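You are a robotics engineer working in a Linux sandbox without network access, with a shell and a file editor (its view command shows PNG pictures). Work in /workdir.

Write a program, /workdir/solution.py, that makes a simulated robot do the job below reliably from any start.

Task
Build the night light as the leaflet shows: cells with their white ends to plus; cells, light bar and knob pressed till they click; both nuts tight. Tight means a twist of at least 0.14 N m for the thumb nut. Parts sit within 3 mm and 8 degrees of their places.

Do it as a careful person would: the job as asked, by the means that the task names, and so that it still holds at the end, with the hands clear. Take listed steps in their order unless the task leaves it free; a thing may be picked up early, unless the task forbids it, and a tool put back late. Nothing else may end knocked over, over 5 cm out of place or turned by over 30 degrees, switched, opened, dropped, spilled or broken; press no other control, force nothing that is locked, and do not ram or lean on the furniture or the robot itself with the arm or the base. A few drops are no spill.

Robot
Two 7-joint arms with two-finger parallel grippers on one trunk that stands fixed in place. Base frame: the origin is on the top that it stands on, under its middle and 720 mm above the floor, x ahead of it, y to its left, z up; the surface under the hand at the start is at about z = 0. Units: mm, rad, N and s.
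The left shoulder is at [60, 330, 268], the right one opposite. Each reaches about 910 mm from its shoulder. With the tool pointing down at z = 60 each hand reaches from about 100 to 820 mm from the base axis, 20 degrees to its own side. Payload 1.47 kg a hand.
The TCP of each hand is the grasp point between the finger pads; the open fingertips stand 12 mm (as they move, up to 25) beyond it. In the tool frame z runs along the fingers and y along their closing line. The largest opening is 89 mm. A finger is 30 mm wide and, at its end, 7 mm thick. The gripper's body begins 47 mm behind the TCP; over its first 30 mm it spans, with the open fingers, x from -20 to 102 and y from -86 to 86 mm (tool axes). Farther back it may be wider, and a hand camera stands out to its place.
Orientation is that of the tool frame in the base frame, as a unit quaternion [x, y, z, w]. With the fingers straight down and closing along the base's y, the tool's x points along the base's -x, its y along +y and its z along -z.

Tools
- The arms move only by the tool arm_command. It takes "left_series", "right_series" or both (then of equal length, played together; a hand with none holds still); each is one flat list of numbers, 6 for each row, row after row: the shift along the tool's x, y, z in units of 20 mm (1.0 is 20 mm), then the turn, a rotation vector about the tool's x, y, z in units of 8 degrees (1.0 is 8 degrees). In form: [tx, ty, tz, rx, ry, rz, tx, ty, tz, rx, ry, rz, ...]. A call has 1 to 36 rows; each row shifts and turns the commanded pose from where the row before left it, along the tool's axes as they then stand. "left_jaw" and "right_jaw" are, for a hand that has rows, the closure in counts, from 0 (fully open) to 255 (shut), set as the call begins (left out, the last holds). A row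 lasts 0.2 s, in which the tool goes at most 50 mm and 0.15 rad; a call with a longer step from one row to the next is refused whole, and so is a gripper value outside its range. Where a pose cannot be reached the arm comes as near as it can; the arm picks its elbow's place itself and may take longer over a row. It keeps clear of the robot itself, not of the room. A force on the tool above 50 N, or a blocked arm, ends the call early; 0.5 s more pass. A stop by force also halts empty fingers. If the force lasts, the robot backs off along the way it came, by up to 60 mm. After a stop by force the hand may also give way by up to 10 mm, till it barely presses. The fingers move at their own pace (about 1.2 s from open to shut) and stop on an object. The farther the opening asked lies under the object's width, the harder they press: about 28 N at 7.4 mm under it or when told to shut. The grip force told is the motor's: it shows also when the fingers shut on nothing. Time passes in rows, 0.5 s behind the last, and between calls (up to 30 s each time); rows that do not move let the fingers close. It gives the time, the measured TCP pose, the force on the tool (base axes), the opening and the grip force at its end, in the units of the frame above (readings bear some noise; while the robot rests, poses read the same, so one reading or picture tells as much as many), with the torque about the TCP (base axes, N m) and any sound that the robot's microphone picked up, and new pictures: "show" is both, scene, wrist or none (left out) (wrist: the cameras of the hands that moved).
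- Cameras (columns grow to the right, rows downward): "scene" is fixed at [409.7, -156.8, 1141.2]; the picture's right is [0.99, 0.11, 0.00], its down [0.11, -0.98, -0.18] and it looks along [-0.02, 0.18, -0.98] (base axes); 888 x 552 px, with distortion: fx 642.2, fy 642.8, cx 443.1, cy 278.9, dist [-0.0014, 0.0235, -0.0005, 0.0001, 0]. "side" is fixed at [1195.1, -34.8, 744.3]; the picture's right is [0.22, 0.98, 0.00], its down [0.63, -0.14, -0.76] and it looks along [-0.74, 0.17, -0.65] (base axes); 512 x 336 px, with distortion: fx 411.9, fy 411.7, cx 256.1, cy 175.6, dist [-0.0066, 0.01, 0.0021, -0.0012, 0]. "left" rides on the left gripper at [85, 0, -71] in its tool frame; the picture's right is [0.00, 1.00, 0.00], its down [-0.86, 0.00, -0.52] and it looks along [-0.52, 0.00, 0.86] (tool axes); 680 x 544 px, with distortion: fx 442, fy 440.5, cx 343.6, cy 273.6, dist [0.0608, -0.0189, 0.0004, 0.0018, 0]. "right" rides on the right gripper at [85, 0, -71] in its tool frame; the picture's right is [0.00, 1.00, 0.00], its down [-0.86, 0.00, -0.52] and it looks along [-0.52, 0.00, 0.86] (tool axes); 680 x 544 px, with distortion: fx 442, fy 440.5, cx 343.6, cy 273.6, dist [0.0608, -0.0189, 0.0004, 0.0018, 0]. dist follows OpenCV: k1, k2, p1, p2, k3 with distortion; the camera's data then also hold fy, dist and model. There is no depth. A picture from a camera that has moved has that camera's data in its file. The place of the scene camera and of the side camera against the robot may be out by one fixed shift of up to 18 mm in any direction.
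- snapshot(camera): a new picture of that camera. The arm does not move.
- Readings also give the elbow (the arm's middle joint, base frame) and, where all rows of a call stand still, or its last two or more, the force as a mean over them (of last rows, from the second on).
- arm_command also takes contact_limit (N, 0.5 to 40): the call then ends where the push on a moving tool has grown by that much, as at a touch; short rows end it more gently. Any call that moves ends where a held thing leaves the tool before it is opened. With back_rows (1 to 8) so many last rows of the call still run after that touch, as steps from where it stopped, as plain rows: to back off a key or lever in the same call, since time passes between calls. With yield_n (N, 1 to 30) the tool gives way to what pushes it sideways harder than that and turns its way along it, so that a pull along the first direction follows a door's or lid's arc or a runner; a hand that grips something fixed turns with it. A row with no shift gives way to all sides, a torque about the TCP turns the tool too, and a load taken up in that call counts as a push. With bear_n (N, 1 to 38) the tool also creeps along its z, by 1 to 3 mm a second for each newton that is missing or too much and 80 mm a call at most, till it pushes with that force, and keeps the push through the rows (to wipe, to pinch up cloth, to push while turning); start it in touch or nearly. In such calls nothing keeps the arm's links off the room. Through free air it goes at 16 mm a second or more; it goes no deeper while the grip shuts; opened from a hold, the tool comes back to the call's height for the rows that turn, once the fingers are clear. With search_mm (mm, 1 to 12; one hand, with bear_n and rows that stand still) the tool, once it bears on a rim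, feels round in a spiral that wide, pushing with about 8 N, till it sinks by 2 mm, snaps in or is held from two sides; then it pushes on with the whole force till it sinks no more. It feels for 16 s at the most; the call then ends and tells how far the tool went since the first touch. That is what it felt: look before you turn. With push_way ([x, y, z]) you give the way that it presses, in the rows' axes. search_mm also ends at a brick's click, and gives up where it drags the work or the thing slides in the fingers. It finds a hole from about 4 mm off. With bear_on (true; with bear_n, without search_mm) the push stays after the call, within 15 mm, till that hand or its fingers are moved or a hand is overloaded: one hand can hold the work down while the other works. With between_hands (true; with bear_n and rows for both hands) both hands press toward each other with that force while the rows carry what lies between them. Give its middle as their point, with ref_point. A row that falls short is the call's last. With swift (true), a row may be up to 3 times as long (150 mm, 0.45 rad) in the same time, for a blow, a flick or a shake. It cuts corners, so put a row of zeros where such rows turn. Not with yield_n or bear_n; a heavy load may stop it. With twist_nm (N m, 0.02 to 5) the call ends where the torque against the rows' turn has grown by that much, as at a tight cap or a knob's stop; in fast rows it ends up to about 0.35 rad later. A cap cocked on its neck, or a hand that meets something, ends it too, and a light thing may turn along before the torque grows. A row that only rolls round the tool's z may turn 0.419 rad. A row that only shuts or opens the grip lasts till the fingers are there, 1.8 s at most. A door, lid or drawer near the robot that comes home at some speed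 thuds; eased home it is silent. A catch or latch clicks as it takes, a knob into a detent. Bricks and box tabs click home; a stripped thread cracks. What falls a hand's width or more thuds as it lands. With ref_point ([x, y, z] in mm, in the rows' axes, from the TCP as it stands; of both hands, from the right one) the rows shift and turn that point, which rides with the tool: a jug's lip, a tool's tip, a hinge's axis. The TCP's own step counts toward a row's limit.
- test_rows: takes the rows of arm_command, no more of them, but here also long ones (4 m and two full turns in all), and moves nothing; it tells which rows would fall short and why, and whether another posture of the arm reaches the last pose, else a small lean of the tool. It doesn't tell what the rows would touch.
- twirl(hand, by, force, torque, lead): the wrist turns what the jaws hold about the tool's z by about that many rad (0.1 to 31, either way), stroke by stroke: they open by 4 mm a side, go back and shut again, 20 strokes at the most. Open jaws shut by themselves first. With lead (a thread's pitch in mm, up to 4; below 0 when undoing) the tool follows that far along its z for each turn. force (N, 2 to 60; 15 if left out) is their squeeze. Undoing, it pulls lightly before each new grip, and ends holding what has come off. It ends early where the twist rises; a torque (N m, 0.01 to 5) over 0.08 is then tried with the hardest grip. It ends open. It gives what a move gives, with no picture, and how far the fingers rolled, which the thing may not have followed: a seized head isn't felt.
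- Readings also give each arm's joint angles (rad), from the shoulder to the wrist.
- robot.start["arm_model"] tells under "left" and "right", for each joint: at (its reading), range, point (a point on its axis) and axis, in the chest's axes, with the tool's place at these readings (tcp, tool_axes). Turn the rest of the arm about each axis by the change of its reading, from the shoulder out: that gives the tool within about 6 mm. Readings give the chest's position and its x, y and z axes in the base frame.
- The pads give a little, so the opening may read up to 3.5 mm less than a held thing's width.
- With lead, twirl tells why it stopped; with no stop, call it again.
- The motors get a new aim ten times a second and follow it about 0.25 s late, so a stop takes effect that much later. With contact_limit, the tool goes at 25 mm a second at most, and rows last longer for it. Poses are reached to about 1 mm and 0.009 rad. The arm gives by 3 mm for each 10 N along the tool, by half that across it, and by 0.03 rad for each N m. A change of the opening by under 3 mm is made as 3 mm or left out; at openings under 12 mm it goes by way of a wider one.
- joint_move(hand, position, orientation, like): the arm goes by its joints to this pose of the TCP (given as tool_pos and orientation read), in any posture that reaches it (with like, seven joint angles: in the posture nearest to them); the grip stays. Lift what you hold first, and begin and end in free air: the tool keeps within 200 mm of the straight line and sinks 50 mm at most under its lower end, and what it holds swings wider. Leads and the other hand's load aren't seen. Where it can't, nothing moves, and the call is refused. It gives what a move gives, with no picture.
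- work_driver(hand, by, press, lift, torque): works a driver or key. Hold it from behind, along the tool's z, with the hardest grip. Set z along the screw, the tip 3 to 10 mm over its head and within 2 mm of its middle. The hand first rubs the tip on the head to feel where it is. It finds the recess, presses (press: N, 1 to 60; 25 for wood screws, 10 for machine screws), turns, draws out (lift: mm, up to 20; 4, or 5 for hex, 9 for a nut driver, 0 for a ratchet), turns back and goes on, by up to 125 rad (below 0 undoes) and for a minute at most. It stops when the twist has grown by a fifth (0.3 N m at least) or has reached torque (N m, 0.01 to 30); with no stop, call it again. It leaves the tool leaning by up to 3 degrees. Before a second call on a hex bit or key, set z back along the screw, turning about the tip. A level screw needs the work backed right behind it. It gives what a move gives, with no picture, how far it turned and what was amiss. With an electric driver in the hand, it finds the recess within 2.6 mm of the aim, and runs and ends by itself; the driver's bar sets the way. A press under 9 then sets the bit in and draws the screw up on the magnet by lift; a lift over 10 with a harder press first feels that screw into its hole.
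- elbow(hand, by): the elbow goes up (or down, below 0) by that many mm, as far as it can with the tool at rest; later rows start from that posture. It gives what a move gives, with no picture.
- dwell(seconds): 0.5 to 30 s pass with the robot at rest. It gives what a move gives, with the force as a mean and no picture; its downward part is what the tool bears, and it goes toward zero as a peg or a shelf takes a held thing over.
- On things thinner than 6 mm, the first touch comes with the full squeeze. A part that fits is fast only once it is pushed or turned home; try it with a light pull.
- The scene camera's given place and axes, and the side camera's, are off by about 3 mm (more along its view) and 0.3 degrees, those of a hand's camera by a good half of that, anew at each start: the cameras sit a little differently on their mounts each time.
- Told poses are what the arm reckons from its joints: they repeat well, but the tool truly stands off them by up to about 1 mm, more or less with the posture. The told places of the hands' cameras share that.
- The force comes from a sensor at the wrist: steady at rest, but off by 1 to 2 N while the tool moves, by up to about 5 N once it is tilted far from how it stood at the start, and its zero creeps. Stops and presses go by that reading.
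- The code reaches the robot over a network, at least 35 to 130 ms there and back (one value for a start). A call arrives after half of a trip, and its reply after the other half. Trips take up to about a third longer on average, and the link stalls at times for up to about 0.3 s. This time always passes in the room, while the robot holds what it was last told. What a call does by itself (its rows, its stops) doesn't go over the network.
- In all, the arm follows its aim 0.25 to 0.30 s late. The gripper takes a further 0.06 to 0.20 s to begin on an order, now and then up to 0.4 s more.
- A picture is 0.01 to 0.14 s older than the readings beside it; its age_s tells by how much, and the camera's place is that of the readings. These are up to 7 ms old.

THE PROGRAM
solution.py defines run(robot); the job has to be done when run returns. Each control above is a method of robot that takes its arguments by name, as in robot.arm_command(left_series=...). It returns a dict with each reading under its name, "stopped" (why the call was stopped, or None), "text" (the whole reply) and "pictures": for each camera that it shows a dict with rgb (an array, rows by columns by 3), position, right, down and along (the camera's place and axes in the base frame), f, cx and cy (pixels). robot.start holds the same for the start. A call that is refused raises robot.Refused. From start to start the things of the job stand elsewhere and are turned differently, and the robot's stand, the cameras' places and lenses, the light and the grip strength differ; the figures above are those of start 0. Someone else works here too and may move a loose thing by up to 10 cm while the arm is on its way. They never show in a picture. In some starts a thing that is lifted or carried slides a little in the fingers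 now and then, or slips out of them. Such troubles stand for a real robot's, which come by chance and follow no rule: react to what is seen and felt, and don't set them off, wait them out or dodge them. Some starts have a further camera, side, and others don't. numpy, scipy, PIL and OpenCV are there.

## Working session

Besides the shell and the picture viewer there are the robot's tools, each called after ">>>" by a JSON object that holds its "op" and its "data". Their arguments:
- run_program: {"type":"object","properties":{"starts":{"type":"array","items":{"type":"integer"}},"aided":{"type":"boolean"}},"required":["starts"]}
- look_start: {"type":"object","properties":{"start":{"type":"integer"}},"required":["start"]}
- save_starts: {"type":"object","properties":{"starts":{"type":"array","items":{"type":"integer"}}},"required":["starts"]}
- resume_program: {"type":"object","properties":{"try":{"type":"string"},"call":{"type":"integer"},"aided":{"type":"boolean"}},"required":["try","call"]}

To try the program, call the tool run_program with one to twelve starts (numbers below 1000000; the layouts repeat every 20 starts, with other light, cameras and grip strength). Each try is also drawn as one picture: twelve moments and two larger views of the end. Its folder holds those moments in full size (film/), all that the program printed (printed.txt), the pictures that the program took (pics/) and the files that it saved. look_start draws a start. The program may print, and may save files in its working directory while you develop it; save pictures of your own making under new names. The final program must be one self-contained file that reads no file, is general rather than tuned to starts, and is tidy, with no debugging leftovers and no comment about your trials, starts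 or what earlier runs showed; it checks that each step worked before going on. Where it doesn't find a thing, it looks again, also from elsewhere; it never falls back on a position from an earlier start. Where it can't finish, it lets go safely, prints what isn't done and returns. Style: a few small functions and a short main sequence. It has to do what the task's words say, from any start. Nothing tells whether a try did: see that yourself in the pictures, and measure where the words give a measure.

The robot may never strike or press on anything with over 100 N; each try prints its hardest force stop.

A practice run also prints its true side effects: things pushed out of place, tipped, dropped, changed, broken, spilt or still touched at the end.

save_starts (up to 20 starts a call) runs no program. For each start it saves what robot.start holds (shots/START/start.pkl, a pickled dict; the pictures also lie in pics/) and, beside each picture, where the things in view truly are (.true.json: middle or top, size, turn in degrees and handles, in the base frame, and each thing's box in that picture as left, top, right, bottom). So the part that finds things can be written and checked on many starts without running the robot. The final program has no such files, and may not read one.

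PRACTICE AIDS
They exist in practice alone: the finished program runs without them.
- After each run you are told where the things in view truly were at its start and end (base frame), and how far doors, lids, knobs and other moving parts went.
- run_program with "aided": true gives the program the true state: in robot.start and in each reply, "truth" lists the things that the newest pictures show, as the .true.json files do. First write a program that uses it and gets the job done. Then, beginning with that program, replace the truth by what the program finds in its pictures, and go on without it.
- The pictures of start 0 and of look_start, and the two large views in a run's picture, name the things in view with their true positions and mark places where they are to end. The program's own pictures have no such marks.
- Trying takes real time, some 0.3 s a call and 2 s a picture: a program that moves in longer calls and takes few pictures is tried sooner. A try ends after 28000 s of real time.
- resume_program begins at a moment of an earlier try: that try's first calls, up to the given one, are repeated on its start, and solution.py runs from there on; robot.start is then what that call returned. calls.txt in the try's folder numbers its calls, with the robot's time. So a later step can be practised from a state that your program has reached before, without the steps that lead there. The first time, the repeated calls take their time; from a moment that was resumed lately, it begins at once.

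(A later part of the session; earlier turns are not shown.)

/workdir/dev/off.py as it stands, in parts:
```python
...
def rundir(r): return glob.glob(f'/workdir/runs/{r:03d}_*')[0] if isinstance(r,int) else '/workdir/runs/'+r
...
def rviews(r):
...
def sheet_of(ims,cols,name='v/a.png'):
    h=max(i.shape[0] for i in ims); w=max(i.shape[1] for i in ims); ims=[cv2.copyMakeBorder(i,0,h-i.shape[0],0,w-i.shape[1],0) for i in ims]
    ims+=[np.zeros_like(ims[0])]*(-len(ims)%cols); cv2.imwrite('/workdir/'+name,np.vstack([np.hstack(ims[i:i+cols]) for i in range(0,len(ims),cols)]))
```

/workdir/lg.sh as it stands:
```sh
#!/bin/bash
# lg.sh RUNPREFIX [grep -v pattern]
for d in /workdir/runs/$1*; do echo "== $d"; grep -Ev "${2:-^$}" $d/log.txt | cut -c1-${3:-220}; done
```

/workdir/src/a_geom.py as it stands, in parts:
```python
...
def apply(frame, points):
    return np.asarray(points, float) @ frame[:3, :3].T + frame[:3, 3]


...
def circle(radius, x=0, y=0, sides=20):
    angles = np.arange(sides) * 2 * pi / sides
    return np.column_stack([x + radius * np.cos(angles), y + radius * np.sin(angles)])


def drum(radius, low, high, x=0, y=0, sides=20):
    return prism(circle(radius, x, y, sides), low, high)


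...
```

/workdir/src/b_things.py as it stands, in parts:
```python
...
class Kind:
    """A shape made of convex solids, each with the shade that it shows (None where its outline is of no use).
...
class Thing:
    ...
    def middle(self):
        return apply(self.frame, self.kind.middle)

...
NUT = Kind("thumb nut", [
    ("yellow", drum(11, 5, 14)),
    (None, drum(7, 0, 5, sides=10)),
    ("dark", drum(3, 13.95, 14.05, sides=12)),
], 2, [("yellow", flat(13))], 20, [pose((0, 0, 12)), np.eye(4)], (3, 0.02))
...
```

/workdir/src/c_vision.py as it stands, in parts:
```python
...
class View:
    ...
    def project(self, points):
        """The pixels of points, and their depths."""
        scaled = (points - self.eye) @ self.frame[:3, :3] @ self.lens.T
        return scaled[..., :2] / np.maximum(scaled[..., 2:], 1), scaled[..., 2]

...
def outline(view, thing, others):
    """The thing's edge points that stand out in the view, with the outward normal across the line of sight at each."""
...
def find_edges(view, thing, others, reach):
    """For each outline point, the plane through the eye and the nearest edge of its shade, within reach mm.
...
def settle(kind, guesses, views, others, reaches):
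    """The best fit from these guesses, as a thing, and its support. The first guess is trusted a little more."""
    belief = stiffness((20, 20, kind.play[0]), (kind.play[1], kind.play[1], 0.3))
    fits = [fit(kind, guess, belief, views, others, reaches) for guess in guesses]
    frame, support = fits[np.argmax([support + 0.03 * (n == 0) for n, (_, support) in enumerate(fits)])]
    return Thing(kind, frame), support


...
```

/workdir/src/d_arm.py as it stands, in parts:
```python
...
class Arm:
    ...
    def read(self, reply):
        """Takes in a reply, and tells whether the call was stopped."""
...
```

```bash
cd /workdir && ./lg.sh 012_start59 'push|reach err|search|   go |>> stopped in row|refit board|detour' 190 | awk 'NR<=62' | cut -d' ' -f2-
```

```text
/workdir/runs/012_start59
16s calibrate [-0.45 1.54 2.65] 0.81
27s calibrate [-1.10 2.42 -2.24] 0.74
47s   refit base n2 0.70 [519.4 100.6 37.9] yaw 89.9 lean 0.0 | true [520.0, 100.0, 39.0] yaw 90.0 tilt 0 d [-0.6 0.6 -1.1]
54s   refit cell n2 0.85 [356.0 -121.3 16.2] yaw 80.3 lean 2.0 | true [356.0, -122.0, 17.0] yaw 80.0 tilt 167 d [0.0 0.7 -0.8]
54s seat? cell inf miss [-145.4 -251.4 -13.7]
54s plan cell direct 0.5 left gap 27 grip [-0.0 -0.0 28.7] z [0.00 0.00 -1.00] tool z [0.01 -0.00 -1.00]
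65s    touch False l [356.0 -121.7 38.9] gap 26.9 F [-0.1 -0.3 0.3] Mz -0.01
70s picked cell last look 0.82 [356.0 -121.3 16.3] yaw 80.2 lean 0.5 in tool [-0.5 0.0 22.6] gap 13.9
75s   held 0.71 in tool [0.1 0.0 22.8] turn [0.0 0.4 0.0] [456.8 129.9 73.5] yaw 89.8 lean 0.3 | true [457.0, 130.0, 74.0] yaw 90.0 tilt 164 d [-0.2 -0.1 -0.5]
75s   refit base n1 0.53 [519.6 101.0 37.6] yaw 90.0 lean 0.0 | true [520.0, 100.0, 39.0] yaw 90.0 tilt 0 d [-0.4 1.0 -1.4]
77s   held 0.73 in tool [0.3 0.1 22.6] turn [0.0 0.6 0.0] [501.9 130.1 55.1] yaw 90.1 lean 0.5 | true [502.0, 130.0, 56.0] yaw 90.0 tilt 164 d [-0.1 0.1 -0.9]
77s   refit base n2 0.60 [519.4 100.9 37.6] yaw 89.9 lean 0.0 | true [520.0, 100.0, 39.0] yaw 90.0 tilt 0 d [-0.6 0.9 -1.4]
81s    touch True l [502.1 130.6 58.5] gap 13.9 F [0.0 0.2 -0.2] Mz 0.0
85s released [501.8 130.7 35.8] yaw 89.7 lean 0.3
90s   refit cell n2 0.79 [501.9 131.3 35.3] yaw 89.6 lean 4.2 | true [502.0, 131.0, 36.0] yaw 89.0 tilt 164 d [-0.1 0.3 -0.7]
90s   refit base n2 0.66 [519.1 102.2 37.9] yaw 89.7 lean 0.0 | true [520.0, 102.0, 39.0] yaw 90.0 tilt 0 d [-0.9 0.2 -1.1]
90s seat? cell 5.4 miss [0.6 -0.5 5.4]
97s    touch True l [501.9 131.4 66.6] gap 0.0 F [0.0 0.2 0.3] Mz -0.01
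102s     >> heard: snap
110s   refit cell n2 0.76 [499.9 132.0 30.5] yaw 89.5 lean 1.6 | true [500.0, 132.0, 31.0] yaw 89.0 tilt 166 d [-0.1 -0.0 -0.5]
110s   refit base n2 0.65 [517.5 102.8 37.9] yaw 89.7 lean 0.0 | true [518.0, 102.0, 39.0] yaw 90.0 tilt 0 d [-0.5 0.8 -1.1]
110s seat? cell 0.6 miss [0.2 -0.4 0.6]
110s === DONE cell
122s   refit cell n2 0.83 [535.7 -237.4 5.9] yaw -1.3 lean 3.5 | true [536.0, -238.0, 7.0] yaw -1.0 tilt 0 d [-0.3 0.6 -1.1]
122s seat? cell inf miss [36.3 -310.7 -24.0]
122s plan cell direct 2.0 right gap 27 grip [0.0 0.0 28.7] z [0.00 -0.00 -1.00] tool z [-0.01 -0.00 -1.00]
145s    touch False r [536.0 -238.2 27.2] gap 27.2 F [0.3 0.0 0.2] Mz 0.0
150s picked cell last look 0.68 [535.2 -238.3 5.9] yaw -1.1 lean 0.5 in tool [-0.6 -0.0 21.2] gap 13.6
155s   held 0.72 in tool [-0.7 0.1 21.1] turn [0.0 0.5 0.0] [454.4 73.7 73.5] yaw 89.5 lean 0.3 | true [454.0, 74.0, 75.0] yaw 89.0 tilt 0 d [0.4 -0.3 -1.5]
155s   refit base n1 0.60 [518.8 101.6 37.6] yaw 89.5 lean 0.0 | true [518.0, 102.0, 39.0] yaw 90.0 tilt 0 d [0.8 -0.4 -1.4]
156s   held 0.66 in tool [-0.4 0.1 20.8] turn [0.0 0.8 0.0] [499.6 72.7 54.9] yaw 89.7 lean 0.3 | true [500.0, 73.0, 56.0] yaw 90.0 tilt 0 d [-0.4 -0.3 -1.1]
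156s   refit base n2 0.56 [517.9 101.9 38.0] yaw 90.0 lean 0.0 | true [518.0, 102.0, 39.0] yaw 90.0 tilt 0 d [-0.1 -0.1 -1.0]
160s    touch True r [500.1 72.9 56.2] gap 13.6 F [-0.3 -0.3 0.9] Mz 0.0
164s released [500.1 72.3 35.4] yaw 89.7 lean 0.3
169s   refit cell n2 0.67 [500.3 72.0 35.9] yaw 90.2 lean 2.6 | true [500.0, 72.0, 36.0] yaw 90.0 tilt 0 d [0.3 -0.0 -0.1]
169s   refit base n2 0.56 [518.1 101.7 38.3] yaw 89.7 lean 0.0 | true [518.0, 102.0, 39.0] yaw 90.0 tilt 0 d [0.1 -0.3 -0.7]
169s seat? cell 5.6 miss [0.4 -0.3 5.6]
175s    touch True r [500.9 72.2 66.5] gap 0.0 F [0.3 -0.2 0.4] Mz 0.0
180s     >> heard: snap
189s   refit cell n2 0.67 [498.2 70.2 30.5] yaw 90.3 lean 5.3 | true [499.0, 71.0, 31.0] yaw 90.0 tilt 2 d [-0.8 -0.8 -0.5]
189s   refit base n2 0.63 [516.2 100.0 38.1] yaw 89.7 lean 0.0 | true [517.0, 101.0, 39.0] yaw 90.0 tilt 0 d [-0.8 -1.0 -0.9]
189s seat? cell 0.4 miss [0.2 -0.3 0.4]
189s === DONE cell (5 cpu)
195s   refit light bar n2 0.71 [583.6 -152.4 20.3] yaw 155.0 lean 3.1 | true [584.0, -152.0, 20.0] yaw -25.0 tilt 3 d [-0.4 -0.4 0.3]
195s seat? light bar inf miss [85.4 -252.5 -19.3]
195s plan light bar direct 0.5 right gap 49 grip [0.0 0.0 30.1] z [0.00 -0.00 -1.00] tool z [0.00 0.05 -1.00]
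203s    touch False r [582.9 -153.2 42.8] gap 48.5 F [-0.2 -0.1 0.5] Mz -0.01
207s picked light bar last look 0.81 [583.4 -152.3 20.4] yaw 155.0 lean 3.2 in tool [0.5 0.0 22.6] gap 36.0
212s   held 0.71 in tool [0.3 0.1 22.9] turn [-0.0 -0.0 0.0] [453.1 100.5 77.1] yaw 89.5 lean 0.2 | true [453.0, 101.0, 77.0] yaw 90.0 tilt 0 d [0.1 -0.5 0.1]
212s   refit base n1 0.63 [516.6 99.9 38.0] yaw 89.8 lean 0.0 | true [517.0, 101.0, 39.0] yaw 90.0 tilt 0 d [-0.4 -1.1 -1.0]
214s   held 0.74 in tool [0.3 0.1 22.9] turn [-0.5 -0.0 0.0] [498.4 99.6 59.2] yaw 89.9 lean 0.5 | true [499.0, 100.0, 59.0] yaw 90.0 tilt 0 d [-0.6 -0.4 0.2]
214s   refit base n2 0.66 [516.5 99.9 37.9] yaw 89.9 lean 0.0 | true [517.0, 101.0, 39.0] yaw 90.0 tilt 0 d [-0.5 -1.1 -1.1]
221s    touch True r [498.9 99.3 64.2] gap 36.0 F [-0.2 -0.2 1.2] Mz 0.0
225s released [498.7 99.4 41.3] yaw 89.9 lean 0.3
230s   refit light bar n2 0.73 [498.2 99.6 41.2] yaw 89.8 lean 0.2 | true [498.0, 100.0, 41.0] yaw 90.0 tilt 0 d [0.2 -0.4 0.2]
230s   refit base n2 0.53 [516.4 99.9 37.9] yaw 89.8 lean 0.0 | true [517.0, 100.0, 39.0] yaw 90.0 tilt 0 d [-0.6 -0.1 -1.1]
230s seat? light bar 2.0 miss [-0.2 -0.3 2.0]
240s    touch True r [498.6 100.3 72.2] gap 0.0 F [-0.4 -0.3 0.9] Mz -0.01
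248s     >> heard: snap
255s   refit light bar n2 0.73 [495.9 96.9 40.0] yaw 89.9 lean 0.5 | true [496.0, 98.0, 40.0] yaw 90.0 tilt 0 d [-0.1 -1.1 0.0]
255s   refit base n2 0.60 [513.5 96.5 37.7] yaw 89.8 lean 0.0 | true [514.0, 98.0, 39.0] yaw 90.0 tilt 0 d [-0.5 -1.5 -1.3]
```

View /workdir/runs/012_start56/film.png

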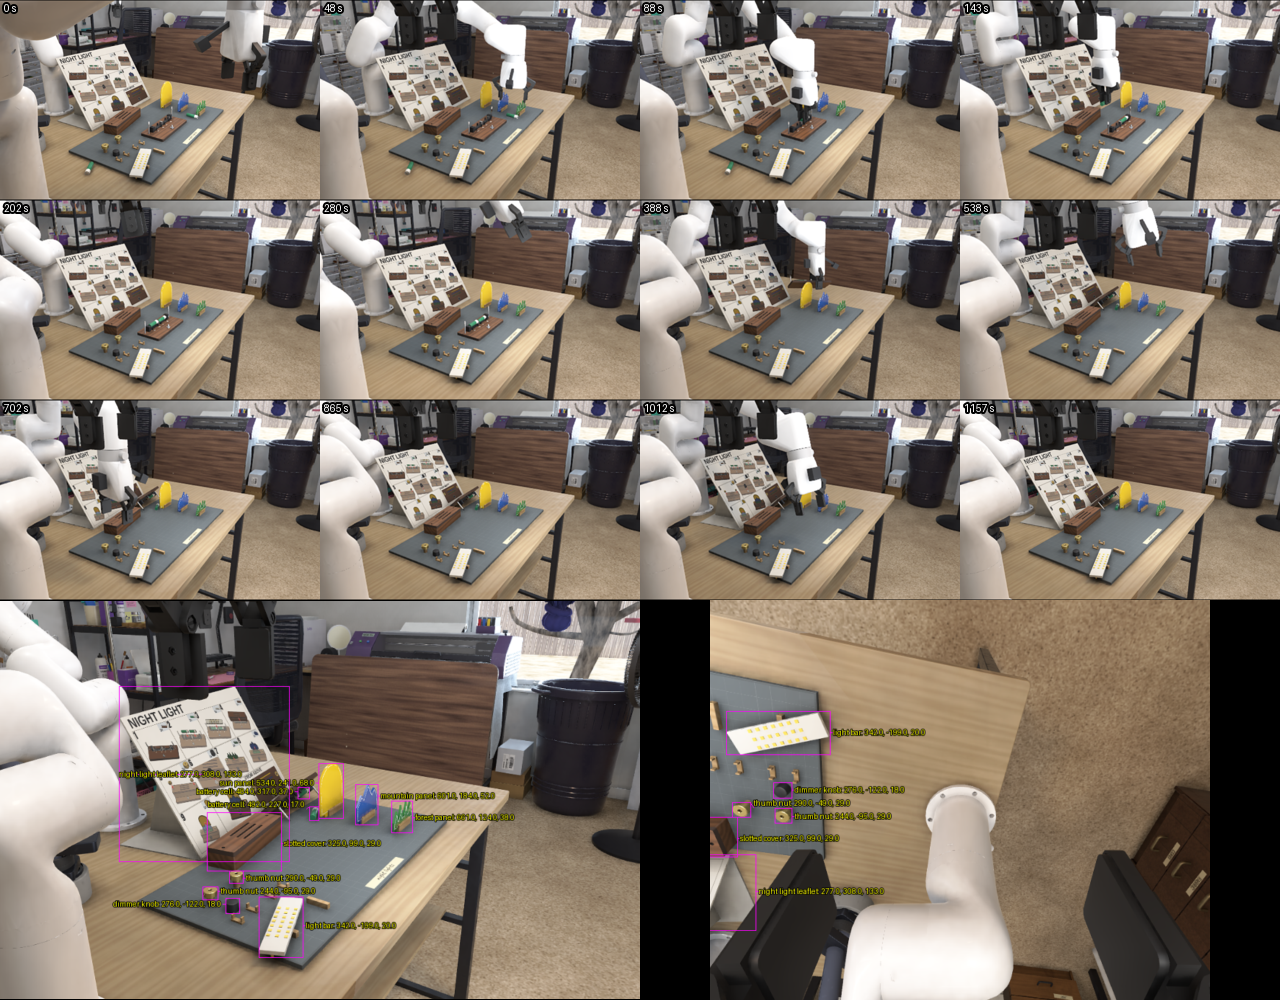

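```bash
cd /workdir && ./lg.sh 012_start56 'push|reach err|   go |>> stopped in row|refit board|detour' 170 | awk 'NR>=30 && NR<=84' | cut -d' ' -f2- | sed 's/ | true.* d / d/'
```

```text
98s   refit base n2 0.59 [472.7 21.3 38.6] yaw 45.1 lean 0.0 d[-0.3 0.3 -0.4]
98s seat? cell 5.0 miss [0.0 -0.5 5.0]
104s    touch True l [480.5 54.2 66.9] gap 0.0 F [-0.2 -0.2 0.4] Mz -0.02
108s     >> heard: snap
118s   refit cell n2 0.72 [477.5 56.8 31.2] yaw 46.9 lean 2.0 d[0.5 -0.2 0.2]
118s   refit base n2 0.58 [470.1 23.4 38.8] yaw 46.0 lean 0.0 d[0.1 0.4 -0.2]
118s seat? cell 0.4 miss [-0.1 -0.3 0.4]
118s === DONE cell (3 cpu)
125s   refit cell n2 0.84 [193.4 -169.9 6.9] yaw -105.5 lean 0.5 d[0.4 0.1 -0.1]
125s seat? cell inf miss [-243.3 -184.6 -23.8]
125s plan cell direct 0.6 left gap 27 grip [0.0 0.0 28.7] z [0.00 -0.00 -1.00] tool z [-0.00 -0.01 -1.00]
134s    touch False l [193.3 -169.8 28.4] gap 26.9 F [0.2 0.0 -0.1] Mz -0.01
139s picked cell last look 0.77 [193.3 -170.0 6.9] yaw -105.8 lean 0.5 in tool [0.0 -0.0 21.6] gap 13.6
145s   held 0.73 in tool [0.1 -0.0 21.5] turn [-0.0 -0.1 -0.0] [404.7 46.5 74.1] yaw 45.9 lean 0.1 d[0.7 0.5 0.1]
145s   refit base n1 0.53 [470.7 22.7 38.5] yaw 45.7 lean 0.0 d[0.7 -0.3 -0.5]
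146s   held 0.81 in tool [0.2 -0.0 21.4] turn [-0.0 -0.1 -0.0] [436.9 14.5 55.7] yaw 45.9 lean 0.1 d[0.9 0.5 -0.3]
146s   refit base n2 0.64 [470.3 23.1 38.5] yaw 46.2 lean 0.0 d[0.3 0.1 -0.5]
150s    touch True l [437.0 13.9 57.3] gap 13.6 F [-0.5 0.1 -0.6] Mz -0.01
155s released [436.8 14.2 35.9] yaw 45.9 lean 0.3
160s   refit cell n2 0.10 [438.0 12.0 44.8] yaw 45.2 lean 9.0 d[10.0 -9.0 8.8]
160s   refit base n2 0.13 [468.4 22.1 38.4] yaw 44.6 lean 0.0 d[6.4 -6.9 -0.6]
160s search cell 0.54 [469.0 62.2 30.1] yaw 46.3 lean 5.8 d[-1.0 0.2 -0.9]
186s search cell 0.39 [448.5 41.6 18.3] yaw -135.4 lean 1.8 d[-21.5 -20.4 -12.7]
194s   refit cell n2 0.19 [444.5 44.7 19.9] yaw -124.7 lean 12.2 d[-25.5 -17.3 -11.1]
194s   refit base n2 0.11 [467.8 22.9 38.6] yaw 44.5 lean 0.0 d[5.8 -6.1 -0.4]
194s search cell 0.63 [464.5 65.8 19.5] yaw 43.5 lean 3.2 d[-5.5 3.8 -11.5]
222s search cell 0.33 [415.4 10.1 20.3] yaw -137.6 lean 15.7 d[-12.6 -10.9 -15.7]
232s   refit cell n2 0.22 [417.1 13.2 27.0] yaw -139.1 lean 28.1 d[-10.9 -7.8 -9.0]
232s   refit base n2 0.07 [469.7 25.0 38.5] yaw 44.7 lean 0.0 d[7.7 -4.0 -0.5]
232s search cell 0.34 [474.6 73.7 24.4] yaw 58.6 lean 18.7 d[4.6 11.7 -6.6]
258s search cell 0.26 [465.1 14.0 19.4] yaw 158.8 lean 10.3 d[37.1 -7.0 -16.6]
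266s   refit cell n2 0.12 [464.5 17.0 19.8] yaw 153.6 lean 9.6 d[36.5 -4.0 -16.2]
266s   refit base n2 0.11 [468.3 22.3 38.5] yaw 44.8 lean 0.0 d[6.3 -6.7 -0.5]
266s search cell 0.81 [469.6 62.2 30.9] yaw 45.2 lean 1.4 d[-0.4 0.2 -0.1]
291s search cell 0.54 [470.6 63.0 19.0] yaw 46.3 lean 0.9 d[0.6 1.0 -12.0]
300s   refit cell n2 0.58 [469.3 68.1 22.8] yaw 54.2 lean 18.2 d[-0.7 6.1 -8.2]
300s   refit base n2 0.14 [467.8 22.9 38.5] yaw 44.5 lean 0.0 d[5.8 -6.1 -0.5]
300s seat? cell inf miss [32.4 53.8 -7.7]
300s plan cell direct inf 
300s !!! TROUBLE no grip was found for the cell
309s   refit cell n2 0.77 [469.6 62.5 31.0] yaw 45.0 lean 0.3 d[-0.4 0.5 0.0]
309s   refit base n2 0.12 [466.9 23.7 38.7] yaw 44.6 lean 0.0 d[4.9 -5.3 -0.3]
309s seat? cell inf miss [32.7 48.2 0.5]
315s   refit base n2 0.13 [468.6 21.9 38.7] yaw 44.8 lean 0.0 d[6.6 -7.1 -0.3]
315s   refit cell n2 0.79 [469.4 62.3 31.2] yaw 45.1 lean 1.4 d[-0.6 0.3 0.2]
315s search base 0.67 [461.4 29.3 39.0] yaw 44.6 lean 0.0 d[-0.6 0.3 0.0]
325s   refit base n2 0.59 [461.5 29.3 39.2] yaw 44.6 lean 0.0 d[-0.5 0.3 0.2]
325s   refit cell n2 0.74 [469.6 62.4 31.6] yaw 45.0 lean 2.0 d[-0.4 0.4 0.6]
325s plan cell direct 2.1 left gap 27 grip [0.0 0.0 28.7] z [0.00 -0.00 -1.00] tool z [-0.01 -0.00 -1.00]
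335s    touch False l [470.6 62.8 53.6] gap 26.4 F [0.2 -0.1 -0.2] Mz 0.0
340s picked cell last look 0.79 [470.2 62.6 31.6] yaw 45.0 lean 0.6 in tool [-0.3 -0.0 22.1] gap 13.9
342s   held 0.48 in tool [0.2 -0.0 22.3] turn [-0.0 0.6 -0.0] [396.4 53.7 74.5] yaw 44.7 lean 0.3 d[0.4 0.7 0.5]
342s   refit base n1 0.03 [458.0 27.2 39.2] yaw 44.7 lean 0.0 d[70.0 7.2 -41.8]
342s !!! TROUBLE the base is not where it was
349s    touch True l [470.7 62.8 56.4] gap 13.9 F [0.1 0.3 0.0] Mz 0.0
```

```bash
cd /workdir && ./lg.sh 012_start59 'push|reach err|   go |>> stopped in row|refit board|detour' 190 | awk 'NR>=76 && NR<=104' | cut -d' ' -f2- | sed 's/ | true.* d / d/'; echo; ./lg.sh 012_start61 'reach err|>> stopped in row|refit board|detour' 190 | grep -A16 'plan cover direct' | head -24 | cut -d' ' -f2- | sed 's/ | true.* d / d/'; grep -B6 -A3 '50 N\|above' runs/012_start63/log.txt | cut -c1-220 | head -20
```

```text
255s seat? light bar 0.9 miss [0.4 0.3 0.9]
255s === DONE light bar
262s   refit cover n2 0.68 [380.7 74.4 27.9] yaw 67.0 lean 0.9 d[-1.3 -0.6 -1.1]
262s   refit base n2 0.38 [513.5 96.4 37.1] yaw 89.8 lean 0.0 d[-0.5 -1.6 -1.9]
262s seat? cover inf miss [-114.8 -22.2 -9.9]
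262s plan cover direct 0.3 right gap 72 grip [0.0 0.0 37.2] z [0.00 -0.00 -1.00] tool z [-0.02 0.00 -1.00]
272s    touch False r [382.0 74.7 45.7] gap 72.8 F [-0.1 -0.2 0.2] Mz -0.01
278s picked cover last look 0.82 [381.2 74.6 28.0] yaw 67.0 lean 0.7 in tool [-0.3 0.0 17.8] gap 57.6
281s   held 0.60 in tool [-0.3 -0.1 17.5] turn [-0.1 0.3 0.0] [450.2 97.0 116.9] yaw 89.7 lean 0.5 d[-0.8 -1.0 -1.1]
281s   refit base n1 0.72 [514.0 96.8 37.7] yaw 89.9 lean 0.0 d[-0.0 -1.2 -1.3]
283s   held 0.67 in tool [-0.2 -0.1 17.5] turn [-0.1 0.5 0.1] [495.8 97.3 98.3] yaw 89.6 lean 0.1 d[-0.2 -0.7 -0.7]
283s   refit base n2 0.77 [514.0 96.8 37.7] yaw 89.9 lean 0.0 d[-0.0 -1.2 -1.3]
291s    touch True r [497.1 97.0 56.0] gap 57.6 F [-0.3 -0.3 1.5] Mz 0.02
296s released [496.5 96.3 38.5] yaw 89.7 lean 0.5
306s   refit cover n2 0.62 [495.9 96.2 38.3] yaw 89.5 lean 0.3 d[-1.1 -0.8 -0.7]
306s   refit base n2 0.48 [513.6 97.0 37.7] yaw 89.7 lean 0.0 d[-1.4 0.0 -1.3]
306s seat? cover 0.5 miss [0.3 -0.9 0.5]
306s === DONE cover
313s   refit thumb nut n2 0.45 [439.4 -80.6 27.4] yaw 4.3 lean 0.1 d[-0.6 -0.6 -1.6]
313s search thumb nut 0.50 [439.5 -80.6 27.4] yaw 11.0 lean 0.1 d[-0.5 -0.6 -1.6]
334s search thumb nut 0.55 [440.4 -82.0 29.4] yaw -0.7 lean 0.0 d[0.4 -2.0 0.4]
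342s   refit thumb nut n2 0.45 [440.1 -79.5 27.4] yaw 4.9 lean 0.1 d[0.1 0.5 -1.6]
342s search thumb nut 0.54 [440.0 -79.4 27.3] yaw -3.7 lean 0.1 d[0.0 0.6 -1.7]
364s search thumb nut 0.18 [629.9 137.3 28.6] yaw 0.3 lean 0.0 d[189.9 217.3 -0.4]
372s   refit thumb nut n2 0.05 [631.5 138.1 30.5] yaw 0.4 lean 0.0 d[191.5 218.1 1.5]
372s search thumb nut 0.31 [512.8 265.8 29.1] yaw 0.3 lean 0.0 d[72.8 345.8 0.1]
396s search thumb nut 0.28 [582.6 320.2 29.0] yaw 0.3 lean 0.0 d[142.6 400.2 -0.0]
406s   refit thumb nut n2 0.11 [580.0 318.7 28.0] yaw 1.7 lean 0.0 d[140.0 398.7 -1.0]
406s search thumb nut 0.13 [504.6 314.5 28.8] yaw -3.0 lean 0.0 d[64.6 394.5 -0.2]

297s plan cover direct 0.3 right gap 72 grip [0.0 0.0 37.2] z [0.00 -0.00 -1.00] tool z [-0.02 -0.00 -1.00]
300s    go r [413 87 91] q [0.8 0.4 0.0 1.9 -0.0 0.8 -0.5] links 45
310s    touch False r [413.7 87.0 46.5] gap 72.0 F [0.4 0.0 -0.1] Mz 0.0
316s !!! TROUBLE the cover slipped out of the fingers
320s    go r [260 -470 420] q [0.2 -0.8 -0.4 2.1 -0.3 1.9 0.5] links 40
324s    go l [458 87 173] q [0.6 0.0 -0.0 2.1 0.0 0.9 0.6] links 45
328s    go l [413 131 173] q [0.5 -0.1 -0.0 2.4 -0.0 0.9 2.1] links 45
329s   refit cover n2 0.70 [413.1 86.3 29.0] yaw 79.7 lean 1.1 d[-0.9 0.3 0.0]
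329s   refit base n2 0.53 [512.7 92.8 38.6] yaw 90.1 lean 0.0 d[-0.3 -0.2 -0.4]
329s seat? cover inf miss [-81.6 -6.5 -9.6]
331s    go l [537 135 189] q [0.4 0.2 -0.1 1.9 0.0 1.0 1.4] links 45
335s    go l [537 51 189] q [0.5 0.3 0.0 1.8 -0.0 1.1 -0.5] links 45
336s   refit base n2 0.61 [512.2 92.7 38.3] yaw 90.1 lean 0.0 d[-0.8 -0.3 -0.7]
336s plan cover direct 1.7 left gap 72 grip [-15.0 0.0 37.2] z [0.00 0.00 -1.00] tool z [-0.02 0.00 -1.00]
338s    go l [412 71 92] q [0.5 0.1 0.1 2.3 -0.0 0.7 -1.1] links 45
345s    touch False l [410.4 71.8 46.5] gap 72.0 F [-0.2 0.1 -0.1] Mz 0.01
347s Traceback (most recent call last):
 File "solution.py", line 1268, in run
   try: _run(_Robot(robot))
        ~~~~^^^^^^^^^^^^^^^
 File "solution.py", line 1188, in run
   if not install(bench, kind, anchor, pose(place)):
          ~~~~~~~^^^^^^^^^^^^^^^^^^^^^^^^^^^^^^^^^^
 File "solution.py", line 1228, in w
#165 286s    go l [420 5 117] q [0.7 0.2 0.0 2.1 0.0 0.8 1.5] links 45
#166 287s   held 0.67 in tool [-0.2 -0.0 17.1] turn [-0.1 0.1 0.0] [420.5 4.9 99.6] yaw 44.4 lean 0.3 | true [421.0, 5.0, 100.0] yaw 45.0 tilt 0 d [-0.5 -0.1 -0.4]
#166 287s   refit base n2 0.79 [432.8 -7.7 38.4] yaw 44.5 lean 0.0 | true [433.0, -8.0, 39.0] yaw 45.0 tilt 0 d [-0.2 0.3 -0.6]
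#167 289s    reach err [-0.2 0.0 -0.1] l [420.2 5.3 106.5] gap 57.6 F [0.0 0.0 0.0] Mz 0.0
#168 295s     >> stopped in row 28 (left hand): the force on the tool changed by as much as was asked; the commanded pose now lies on the row's line, as far along as the tool got
#168 295s    touch True l [420.7 4.7 56.1] gap 57.6 F [0.1 -0.4 1.3] Mz 0.02
#169 296s     >> stops so far: 1, the hardest at 50 N | stopped in row 3 (left hand): the force on the tool passed its limit at 50 N (the readings are from after the stop); the commanded pose is now the measured one
#169 296s    push 4 l [420.1 5.1 55.9] gap 57.6 F [0.6 0.0 0.7] Mz 0.02
#171 299s released [419.8 5.0 38.8] yaw 44.5 lean 0.4
#172 301s    go l [459 27 183] q [0.6 0.1 0.0 2.0 0.0 1.0 1.2] links 45
```

```bash
cd /workdir && grep -A7 ' 146s   refit base' runs/012_start56/log.txt | cut -c1-200; grep -A12 '104s    touch' runs/012_start56/log.txt | cut -c1-160; grep -A12 '240s    touch' runs/012_start59/log.txt | cut -c1-160;  grep -A6 '310s    touch' runs/012_start61/log.txt | cut -c1-250; sed -n '176,182p' runs/012_start61/calls.txt; grep -B3 -A2 'left the tool' runs/006_start6/printed.txt | cut -c1-250
```

```text
#82 146s   refit base n2 0.64 [470.3 23.1 38.5] yaw 46.2 lean 0.0 | true [470.0, 23.0, 39.0] yaw 46.0 tilt 0 d [0.3 0.1 -0.5]
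#83 148s    reach err [0.2 -0.1 0.2] l [436.9 14.0 67.1] gap 13.6 F [0.0 0.0 0.0] Mz -0.01
#84 150s     >> stopped in row 8 (left hand): the force on the tool changed by as much as was asked; the commanded pose now lies on the row's line, as far along as the tool got
#84 150s    touch True l [437.0 13.9 57.3] gap 13.6 F [-0.5 0.1 -0.6] Mz -0.01
#85 151s    push 4 l [436.5 14.1 57.3] gap 13.6 F [0.4 -1.5 3.0] Mz 0.01
#87 155s released [436.8 14.2 35.9] yaw 45.9 lean 0.3
#88 156s    go l [442 17 116] q [0.6 0.2 0.0 2.1 -0.0 0.8 1.2] links 45
#90 159s    go l [440 9 116] q [0.7 0.2 0.0 2.1 -0.0 0.8 -0.3] links 45
#54 104s    touch True l [480.5 54.2 66.9] gap 0.0 F [-0.2 -0.2 0.4] Mz -0.02
#55 105s    push 5 l [480.6 54.3 66.8] gap 0.0 F [-0.4 -1.1 3.0] Mz -0.01
#56 107s    push 10 l [480.5 54.3 65.9] gap 0.0 F [0.0 -0.6 7.8] Mz -0.04
#57 108s     >> heard: snap
#57 108s    push 15 l [480.1 54.8 62.2] gap 0.0 F [2.1 0.3 8.0] Mz -0.03
#58 110s    push 20 l [480.1 54.8 62.1] gap 0.0 F [-0.5 0.1 19.5] Mz 0.02
#60 113s    go l [486 52 115] q [0.6 0.3 0.0 2.0 -0.0 0.8 0.1] links 45
#62 117s    go l [484 59 115] q [0.6 0.2 -0.0 2.1 0.0 0.8 1.6] links 45
#63 118s   refit cell n2 0.72 [477.5 56.8 31.2] yaw 46.9 lean 2.0 | true [477.0, 57.0, 31.0] yaw 46.0 tilt 150 d [0.5 -0.2 0.2]
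#63 118s   refit board n2 0.63 [453.3 43.6 13.1] yaw 44.8 lean 0.0 | true [453.0, 42.0, 14.0] yaw 45.0 tilt 0 d [0.3 1.6 -0.9]
#63 118s   refit base n2 0.58 [470.1 23.4 38.8] yaw 46.0 lean 0.0 | true [470.0, 23.0, 39.0] yaw 46.0 tilt 0 d [0.1 0.4 -0.2]
#63 118s seat? cell 0.4 miss [-0.1 -0.3 0.4]
#63 118s === DONE cell (3 cpu)
#147 240s    touch True r [498.6 100.3 72.2] gap 0.0 F [-0.4 -0.3 0.9] Mz -0.01
#148 242s    push 5 r [498.7 100.4 72.1] gap 0.0 F [-0.5 -0.3 4.4] Mz -0.01
#149 243s    push 10 r [498.6 100.2 72.1] gap 0.0 F [0.1 0.3 8.8] Mz -0.01
#150 245s    push 15 r [498.5 100.3 72.0] gap 0.0 F [0.2 -0.7 13.9] Mz 0.0
#151 246s    push 20 r [498.5 100.2 71.8] gap 0.0 F [-0.6 -0.5 19.9] Mz -0.03
#152 248s     >> heard: snap
#152 248s    push 25 r [497.9 99.9 71.0] gap 0.0 F [0.2 0.3 22.2] Mz -0.02
#154 251s    go r [528 100 161] q [0.7 0.6 0.0 1.4 -0.0 1.2 0.7] links 45
#156 254s    go r [498 70 161] q [0.8 0.5 -0.0 1.6 0.0 1.1 2.3] links 45
#157 255s   refit light bar n2 0.73 [495.9 96.9 40.0] yaw 89.9 lean 0.5 | true [496.0, 98.0, 40.0] yaw 90.0 tilt 0 d [-0.1 -1.1 0.0]
#157 255s   refit board n2 0.48 [488.8 99.7 12.0] yaw 89.8 lean 0.0 | true [490.0, 100.0, 14.0] yaw 90.0 tilt 0 d [-1.2 -0.3 -2.0]
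#157 255s   refit base n2 0.60 [513.5 96.5 37.7] yaw 89.8 lean 0.0 | true [514.0, 98.0, 39.0] yaw 90.0 tilt 0 d [-0.5 -1.5 -1.3]
#157 255s seat? light bar 0.9 miss [0.4 0.3 0.9]
#172 310s    touch False r [413.7 87.0 46.5] gap 72.0 F [0.4 0.0 -0.1] Mz 0.0
#175 316s     >> stopped in row 4 (right hand): the held thing left the tool; the commanded pose is now the measured one
#175 316s !!! TROUBLE the cover slipped out of the fingers
#178 320s    go r [260 -470 420] q [0.2 -0.8 -0.4 2.1 -0.3 1.9 0.5] links 40
#180 324s    go l [458 87 173] q [0.6 0.0 -0.0 2.1 0.0 0.9 0.6] links 45
#182 328s    go l [413 131 173] q [0.5 -0.1 -0.0 2.4 -0.0 0.9 2.1] links 45
#183 329s   refit cover n2 0.70 [413.1 86.3 29.0] yaw 79.7 lean 1.1 | true [414.0, 86.0, 29.0] yaw -100.0 tilt 0 d [-0.9 0.3 0.0]
176 316.5 s joint_move
177 318.8 s joint_move
178 320.3 s joint_move
179 322.5 s joint_move
180 323.9 s joint_move
181 325.5 s arm_command
182 328.1 s joint_move
  49.8 r go err [-0.1  0.   0.2] [384.9 100.   76.9] gap 72.1 gf 0.0 F [ 0.3 -0.2  0.1] M [0.03, 0.06, -0.01] 
  51.5 r go err [-0.3  0.7  0.1] [384.7 100.7  51.8] gap 72.1 gf 0.1 F [ 0.4 -0.1  0. ] M [0.01, 0.05, -0.01] 
  53.2 r grip [384.8 100.7  52. ] gap 57.7 gf 27.2 F [0.4 0.  0.2] M [0.13, 0.02, -0.01] 
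  54.5 r go err [-0.1  0.3  0.7] [384.9 100.3  82.4] gap 43.8 gf 1.0 F [ 0.3  0.1 -0.1] M [-0.02, 0.06, -0.02] stopped in row 5 (right hand): the held thing left the tool; the commanded pose is now the measured one
  55.7 r go err [-0.3 -0.7  0.6] [384.7  99.3 142.3] gap 0.0 gf 19.8 F [ 0.1  0.  -0.1] M [0.0, 0.03, -0.01] 
  57.2 r go err [ 0.9 -0.7  0.4] [503.9  99.3 153.1] gap 0.0 gf 20.4 F [0.2 0.  0.1] M [-0.01, 0.04, 0.0] 
```

```bash
cd /workdir && cat >> dev/off.py <<'E'
def crop(v,t,things,r=None,size=420,gain=1.0):
    p,d=v.project(t.middle); r=(r or t.kind.radius*1.5)*v.focus/d; sc=size/(2*r)
    im=cv2.undistort(v.rgb[:,:,::-1],v.lens,v.distortion); M=np.array([[sc,0,-(p[0]-r)*sc],[0,sc,-(p[1]-r)*sc]])
    im=cv2.convertScaleAbs(cv2.warpAffine(im,M,(size,size),flags=cv2.INTER_CUBIC),alpha=gain)
    i,P,n=outline(v,t,[o for o in list(things)+list(v.hand) if o is not t])
    for q in (v.project(P)[0]-p+r)*sc: cv2.circle(im,(int(round(q[0]*8)),int(round(q[1]*8))),10,(255,0,255),-1,cv2.LINE_AA,3)
    return im
E
cat > dev/r3.py <<'E'
from off import *
ims=[]
for r,lo in (('012_start59',None),('012_start63',None)):
    vs=rviews(r); L=open(rundir(r)+'/log.txt').read().split('\n')
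    c=int([l for l in L if 'refit thumb nut' in l][0].split()[0][1:]); i=[v.call for v in vs].index(c); V=vs[i-1:i+1]
    T=V[1].things; n=min([t for t in T if t.kind is NUT],key=lambda t:norm(V[1].project(t.middle)[0]-(343,273)))
    f,s=settle(NUT,[n.frame],V,[t for t in T if t is not n],(5,3,1.5,.8)); print(s,f.middle)
    ims+=[crop(v,f,[t for t in T if t is not n],size=480) for v in V]
sheet_of(ims,4)
E
python dev/r3.py
```

```text
0.4541862815538398 [439.43567412 -80.56266162  27.40094287]
0.4219489700199081 [254.90063824 -85.23217297  27.92263166]
```

View /workdir/v/a.png

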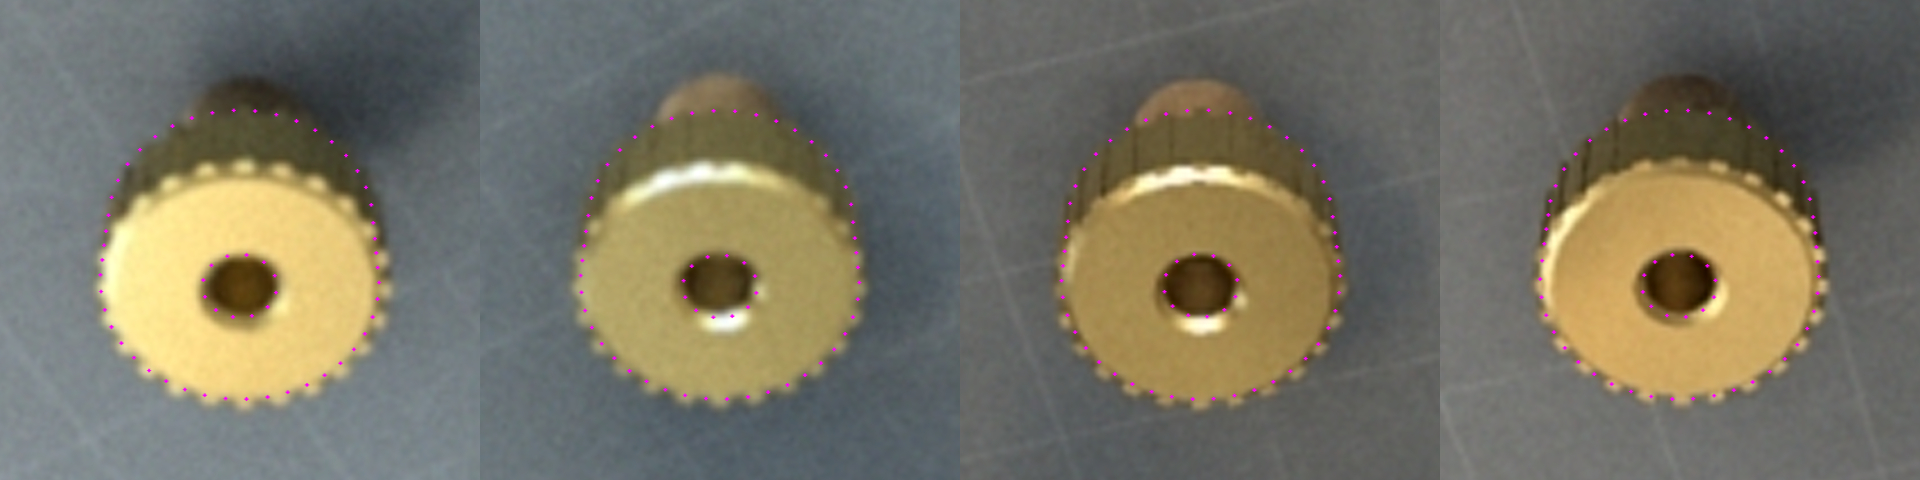

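```bash
cd /workdir && cat > dev/r3.py <<'E'
from off import *
data=[]
for r in ('012_start59','012_start63'):
    vs=rviews(r); L=open(rundir(r)+'/log.txt').read().split('\n')
    c=int([l for l in L if 'refit thumb nut' in l][0].split()[0][1:]); i=[v.call for v in vs].index(c); V=vs[i-1:i+1]
    T=V[1].things; n=min([t for t in T if t.kind is NUT],key=lambda t:norm(V[1].project(t.middle)[0]-(343,273)))
    data.append((V,n,[t for t in T if t is not n])); data.append((vs[:4],n,[t for t in T if t is not n]))
for R,z,h in product((10.9,11.2),(13,13.6),(3.0,3.2)):
    K=Kind('n',[(None,drum(11,5,z)),('yellow',drum(R,z,z+.1)),(None,drum(10,z,14)),('yellow',drum(10.3,4.9,5)),(None,drum(7,0,5,sides=10)),('dark',drum(h,13.95,14.05,sides=12))],2,play=(3,.02))
    out=[]
    for V,n,o in data:
        f,s=settle(K,[n.frame],V,o,(5,3,1.5,.8)); out.append(f'{s:.2f} {f.middle.round(1)}')
    print(R,z,h,*out)
E
python dev/r3.py
```

```text
10.9 13 3.0 0.33 [439.5 -80.7  28.7] 0.57 [439.9 -81.8  29.2] 0.34 [255.  -85.6  29. ] 0.72 [255.2 -82.9  30. ]
10.9 13 3.2 0.35 [439.4 -80.9  28.7] 0.55 [439.9 -81.7  29.3] 0.35 [255.  -85.4  28.9] 0.73 [255.2 -82.9  29.9]
10.9 13.6 3.0 0.41 [439.6 -80.6  27.8] 0.53 [440.1 -81.9  28.8] 0.38 [254.7 -85.5  28.3] 0.75 [255.2 -82.9  29.7]
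10.9 13.6 3.2 0.43 [439.6 -80.7  28.2] 0.53 [440.  -81.8  29. ] 0.36 [255.  -85.5  28.6] 0.74 [255.2 -82.9  29.6]
11.2 13 3.0 0.36 [439.4 -80.5  27.8] 0.56 [440.1 -81.9  28.7] 0.41 [254.8 -85.2  28.1] 0.74 [255.1 -82.9  29.6]
11.2 13 3.2 0.38 [439.4 -80.6  28.1] 0.51 [440.2 -81.9  28.5] 0.39 [254.9 -85.2  28.4] 0.74 [255.1 -82.9  29.6]
11.2 13.6 3.0 0.42 [439.5 -80.5  27.2] 0.59 [440.2 -82.   28.4] 0.44 [254.9 -85.1  27.6] 0.75 [255.1 -82.9  29.3]
11.2 13.6 3.2 0.40 [439.6 -80.5  27.6] 0.56 [440.1 -82.   28.5] 0.41 [254.8 -85.2  27.9] 0.75 [255.1 -82.8  29.4]
```

```bash
cd /workdir && cat >> dev/r3.py <<'E'
for V,n,o in data[::2]:
    f,s=settle(K,[n.frame],V,o,(5,3,1.5,.8))
    for v in V:
        e=find_edges(v,f,o+v.hand,.8); m=(apply(f.frame,e[:,:3])*e[:,3:6]).sum(1)+e[:,6]
        print(len(e),' '.join(f'{x:.1f}/{y:.1f}' for x,y in zip(m[::2],e[::2,7])), settle(K,[f.frame],[v],o,(3,1.5,.8))[1])
E
python dev/r3.py | tail -4
```

```text
52 0.1/0.0 0.4/1.0 0.3/0.0 0.1/1.0 -0.2/1.0 0.4/1.0 -0.5/0.0 -0.9/0.0 0.1/0.0 -0.3/1.0 -0.7/0.0 -0.3/1.0 0.3/1.0 -0.5/1.0 -1.1/0.0 -0.9/0.0 -0.1/0.1 -1.3/0.0 -0.6/1.0 -0.5/0.0 -0.0/1.0 -0.4/0.0 -0.1/1.0 0.2/1.0 -0.0/1.0 0.1/1.0 0.29202941565785023
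53 -0.3/0.0 -0.3/0.0 -0.0/1.0 -0.1/1.0 -0.1/1.0 -0.2/1.0 -0.4/0.0 -0.5/1.0 0.0/1.0 -0.1/1.0 0.0/1.0 -0.1/0.0 0.0/1.0 -0.3/1.0 0.7/0.0 0.8/0.0 -0.9/0.0 -1.1/0.0 -0.7/0.0 -0.5/0.0 -0.9/0.0 -0.0/1.0 -0.1/1.0 0.4/0.0 -0.1/1.0 0.5/0.0 0.5/1.0 0.4713370918039105
52 -0.2/1.0 0.2/1.0 -0.0/1.0 -0.1/1.0 -0.0/1.0 -0.0/1.0 -0.1/1.0 -0.2/1.0 -0.2/1.0 -0.6/0.0 -0.4/0.0 -0.0/1.0 -0.4/0.0 0.4/0.0 -0.4/0.0 -0.9/0.0 0.6/0.0 1.3/0.0 -0.0/0.2 -0.6/0.0 0.0/1.0 -0.2/1.0 0.4/1.0 0.2/1.0 0.3/1.0 0.3/0.0 0.4914028729510951
52 0.3/0.0 -0.5/0.0 -0.0/1.0 -0.1/1.0 0.2/1.0 -0.5/0.0 0.0/1.0 0.5/0.0 -0.5/0.0 -0.1/0.0 -0.3/1.0 0.2/1.0 -0.5/1.0 0.2/1.0 -0.9/0.7 -0.5/0.0 -0.2/0.2 0.3/0.0 0.5/0.1 -0.9/0.0 0.4/1.0 -0.6/1.0 -0.1/1.0 0.4/1.0 -0.0/1.0 -0.1/1.0 0.43289819040698085
```

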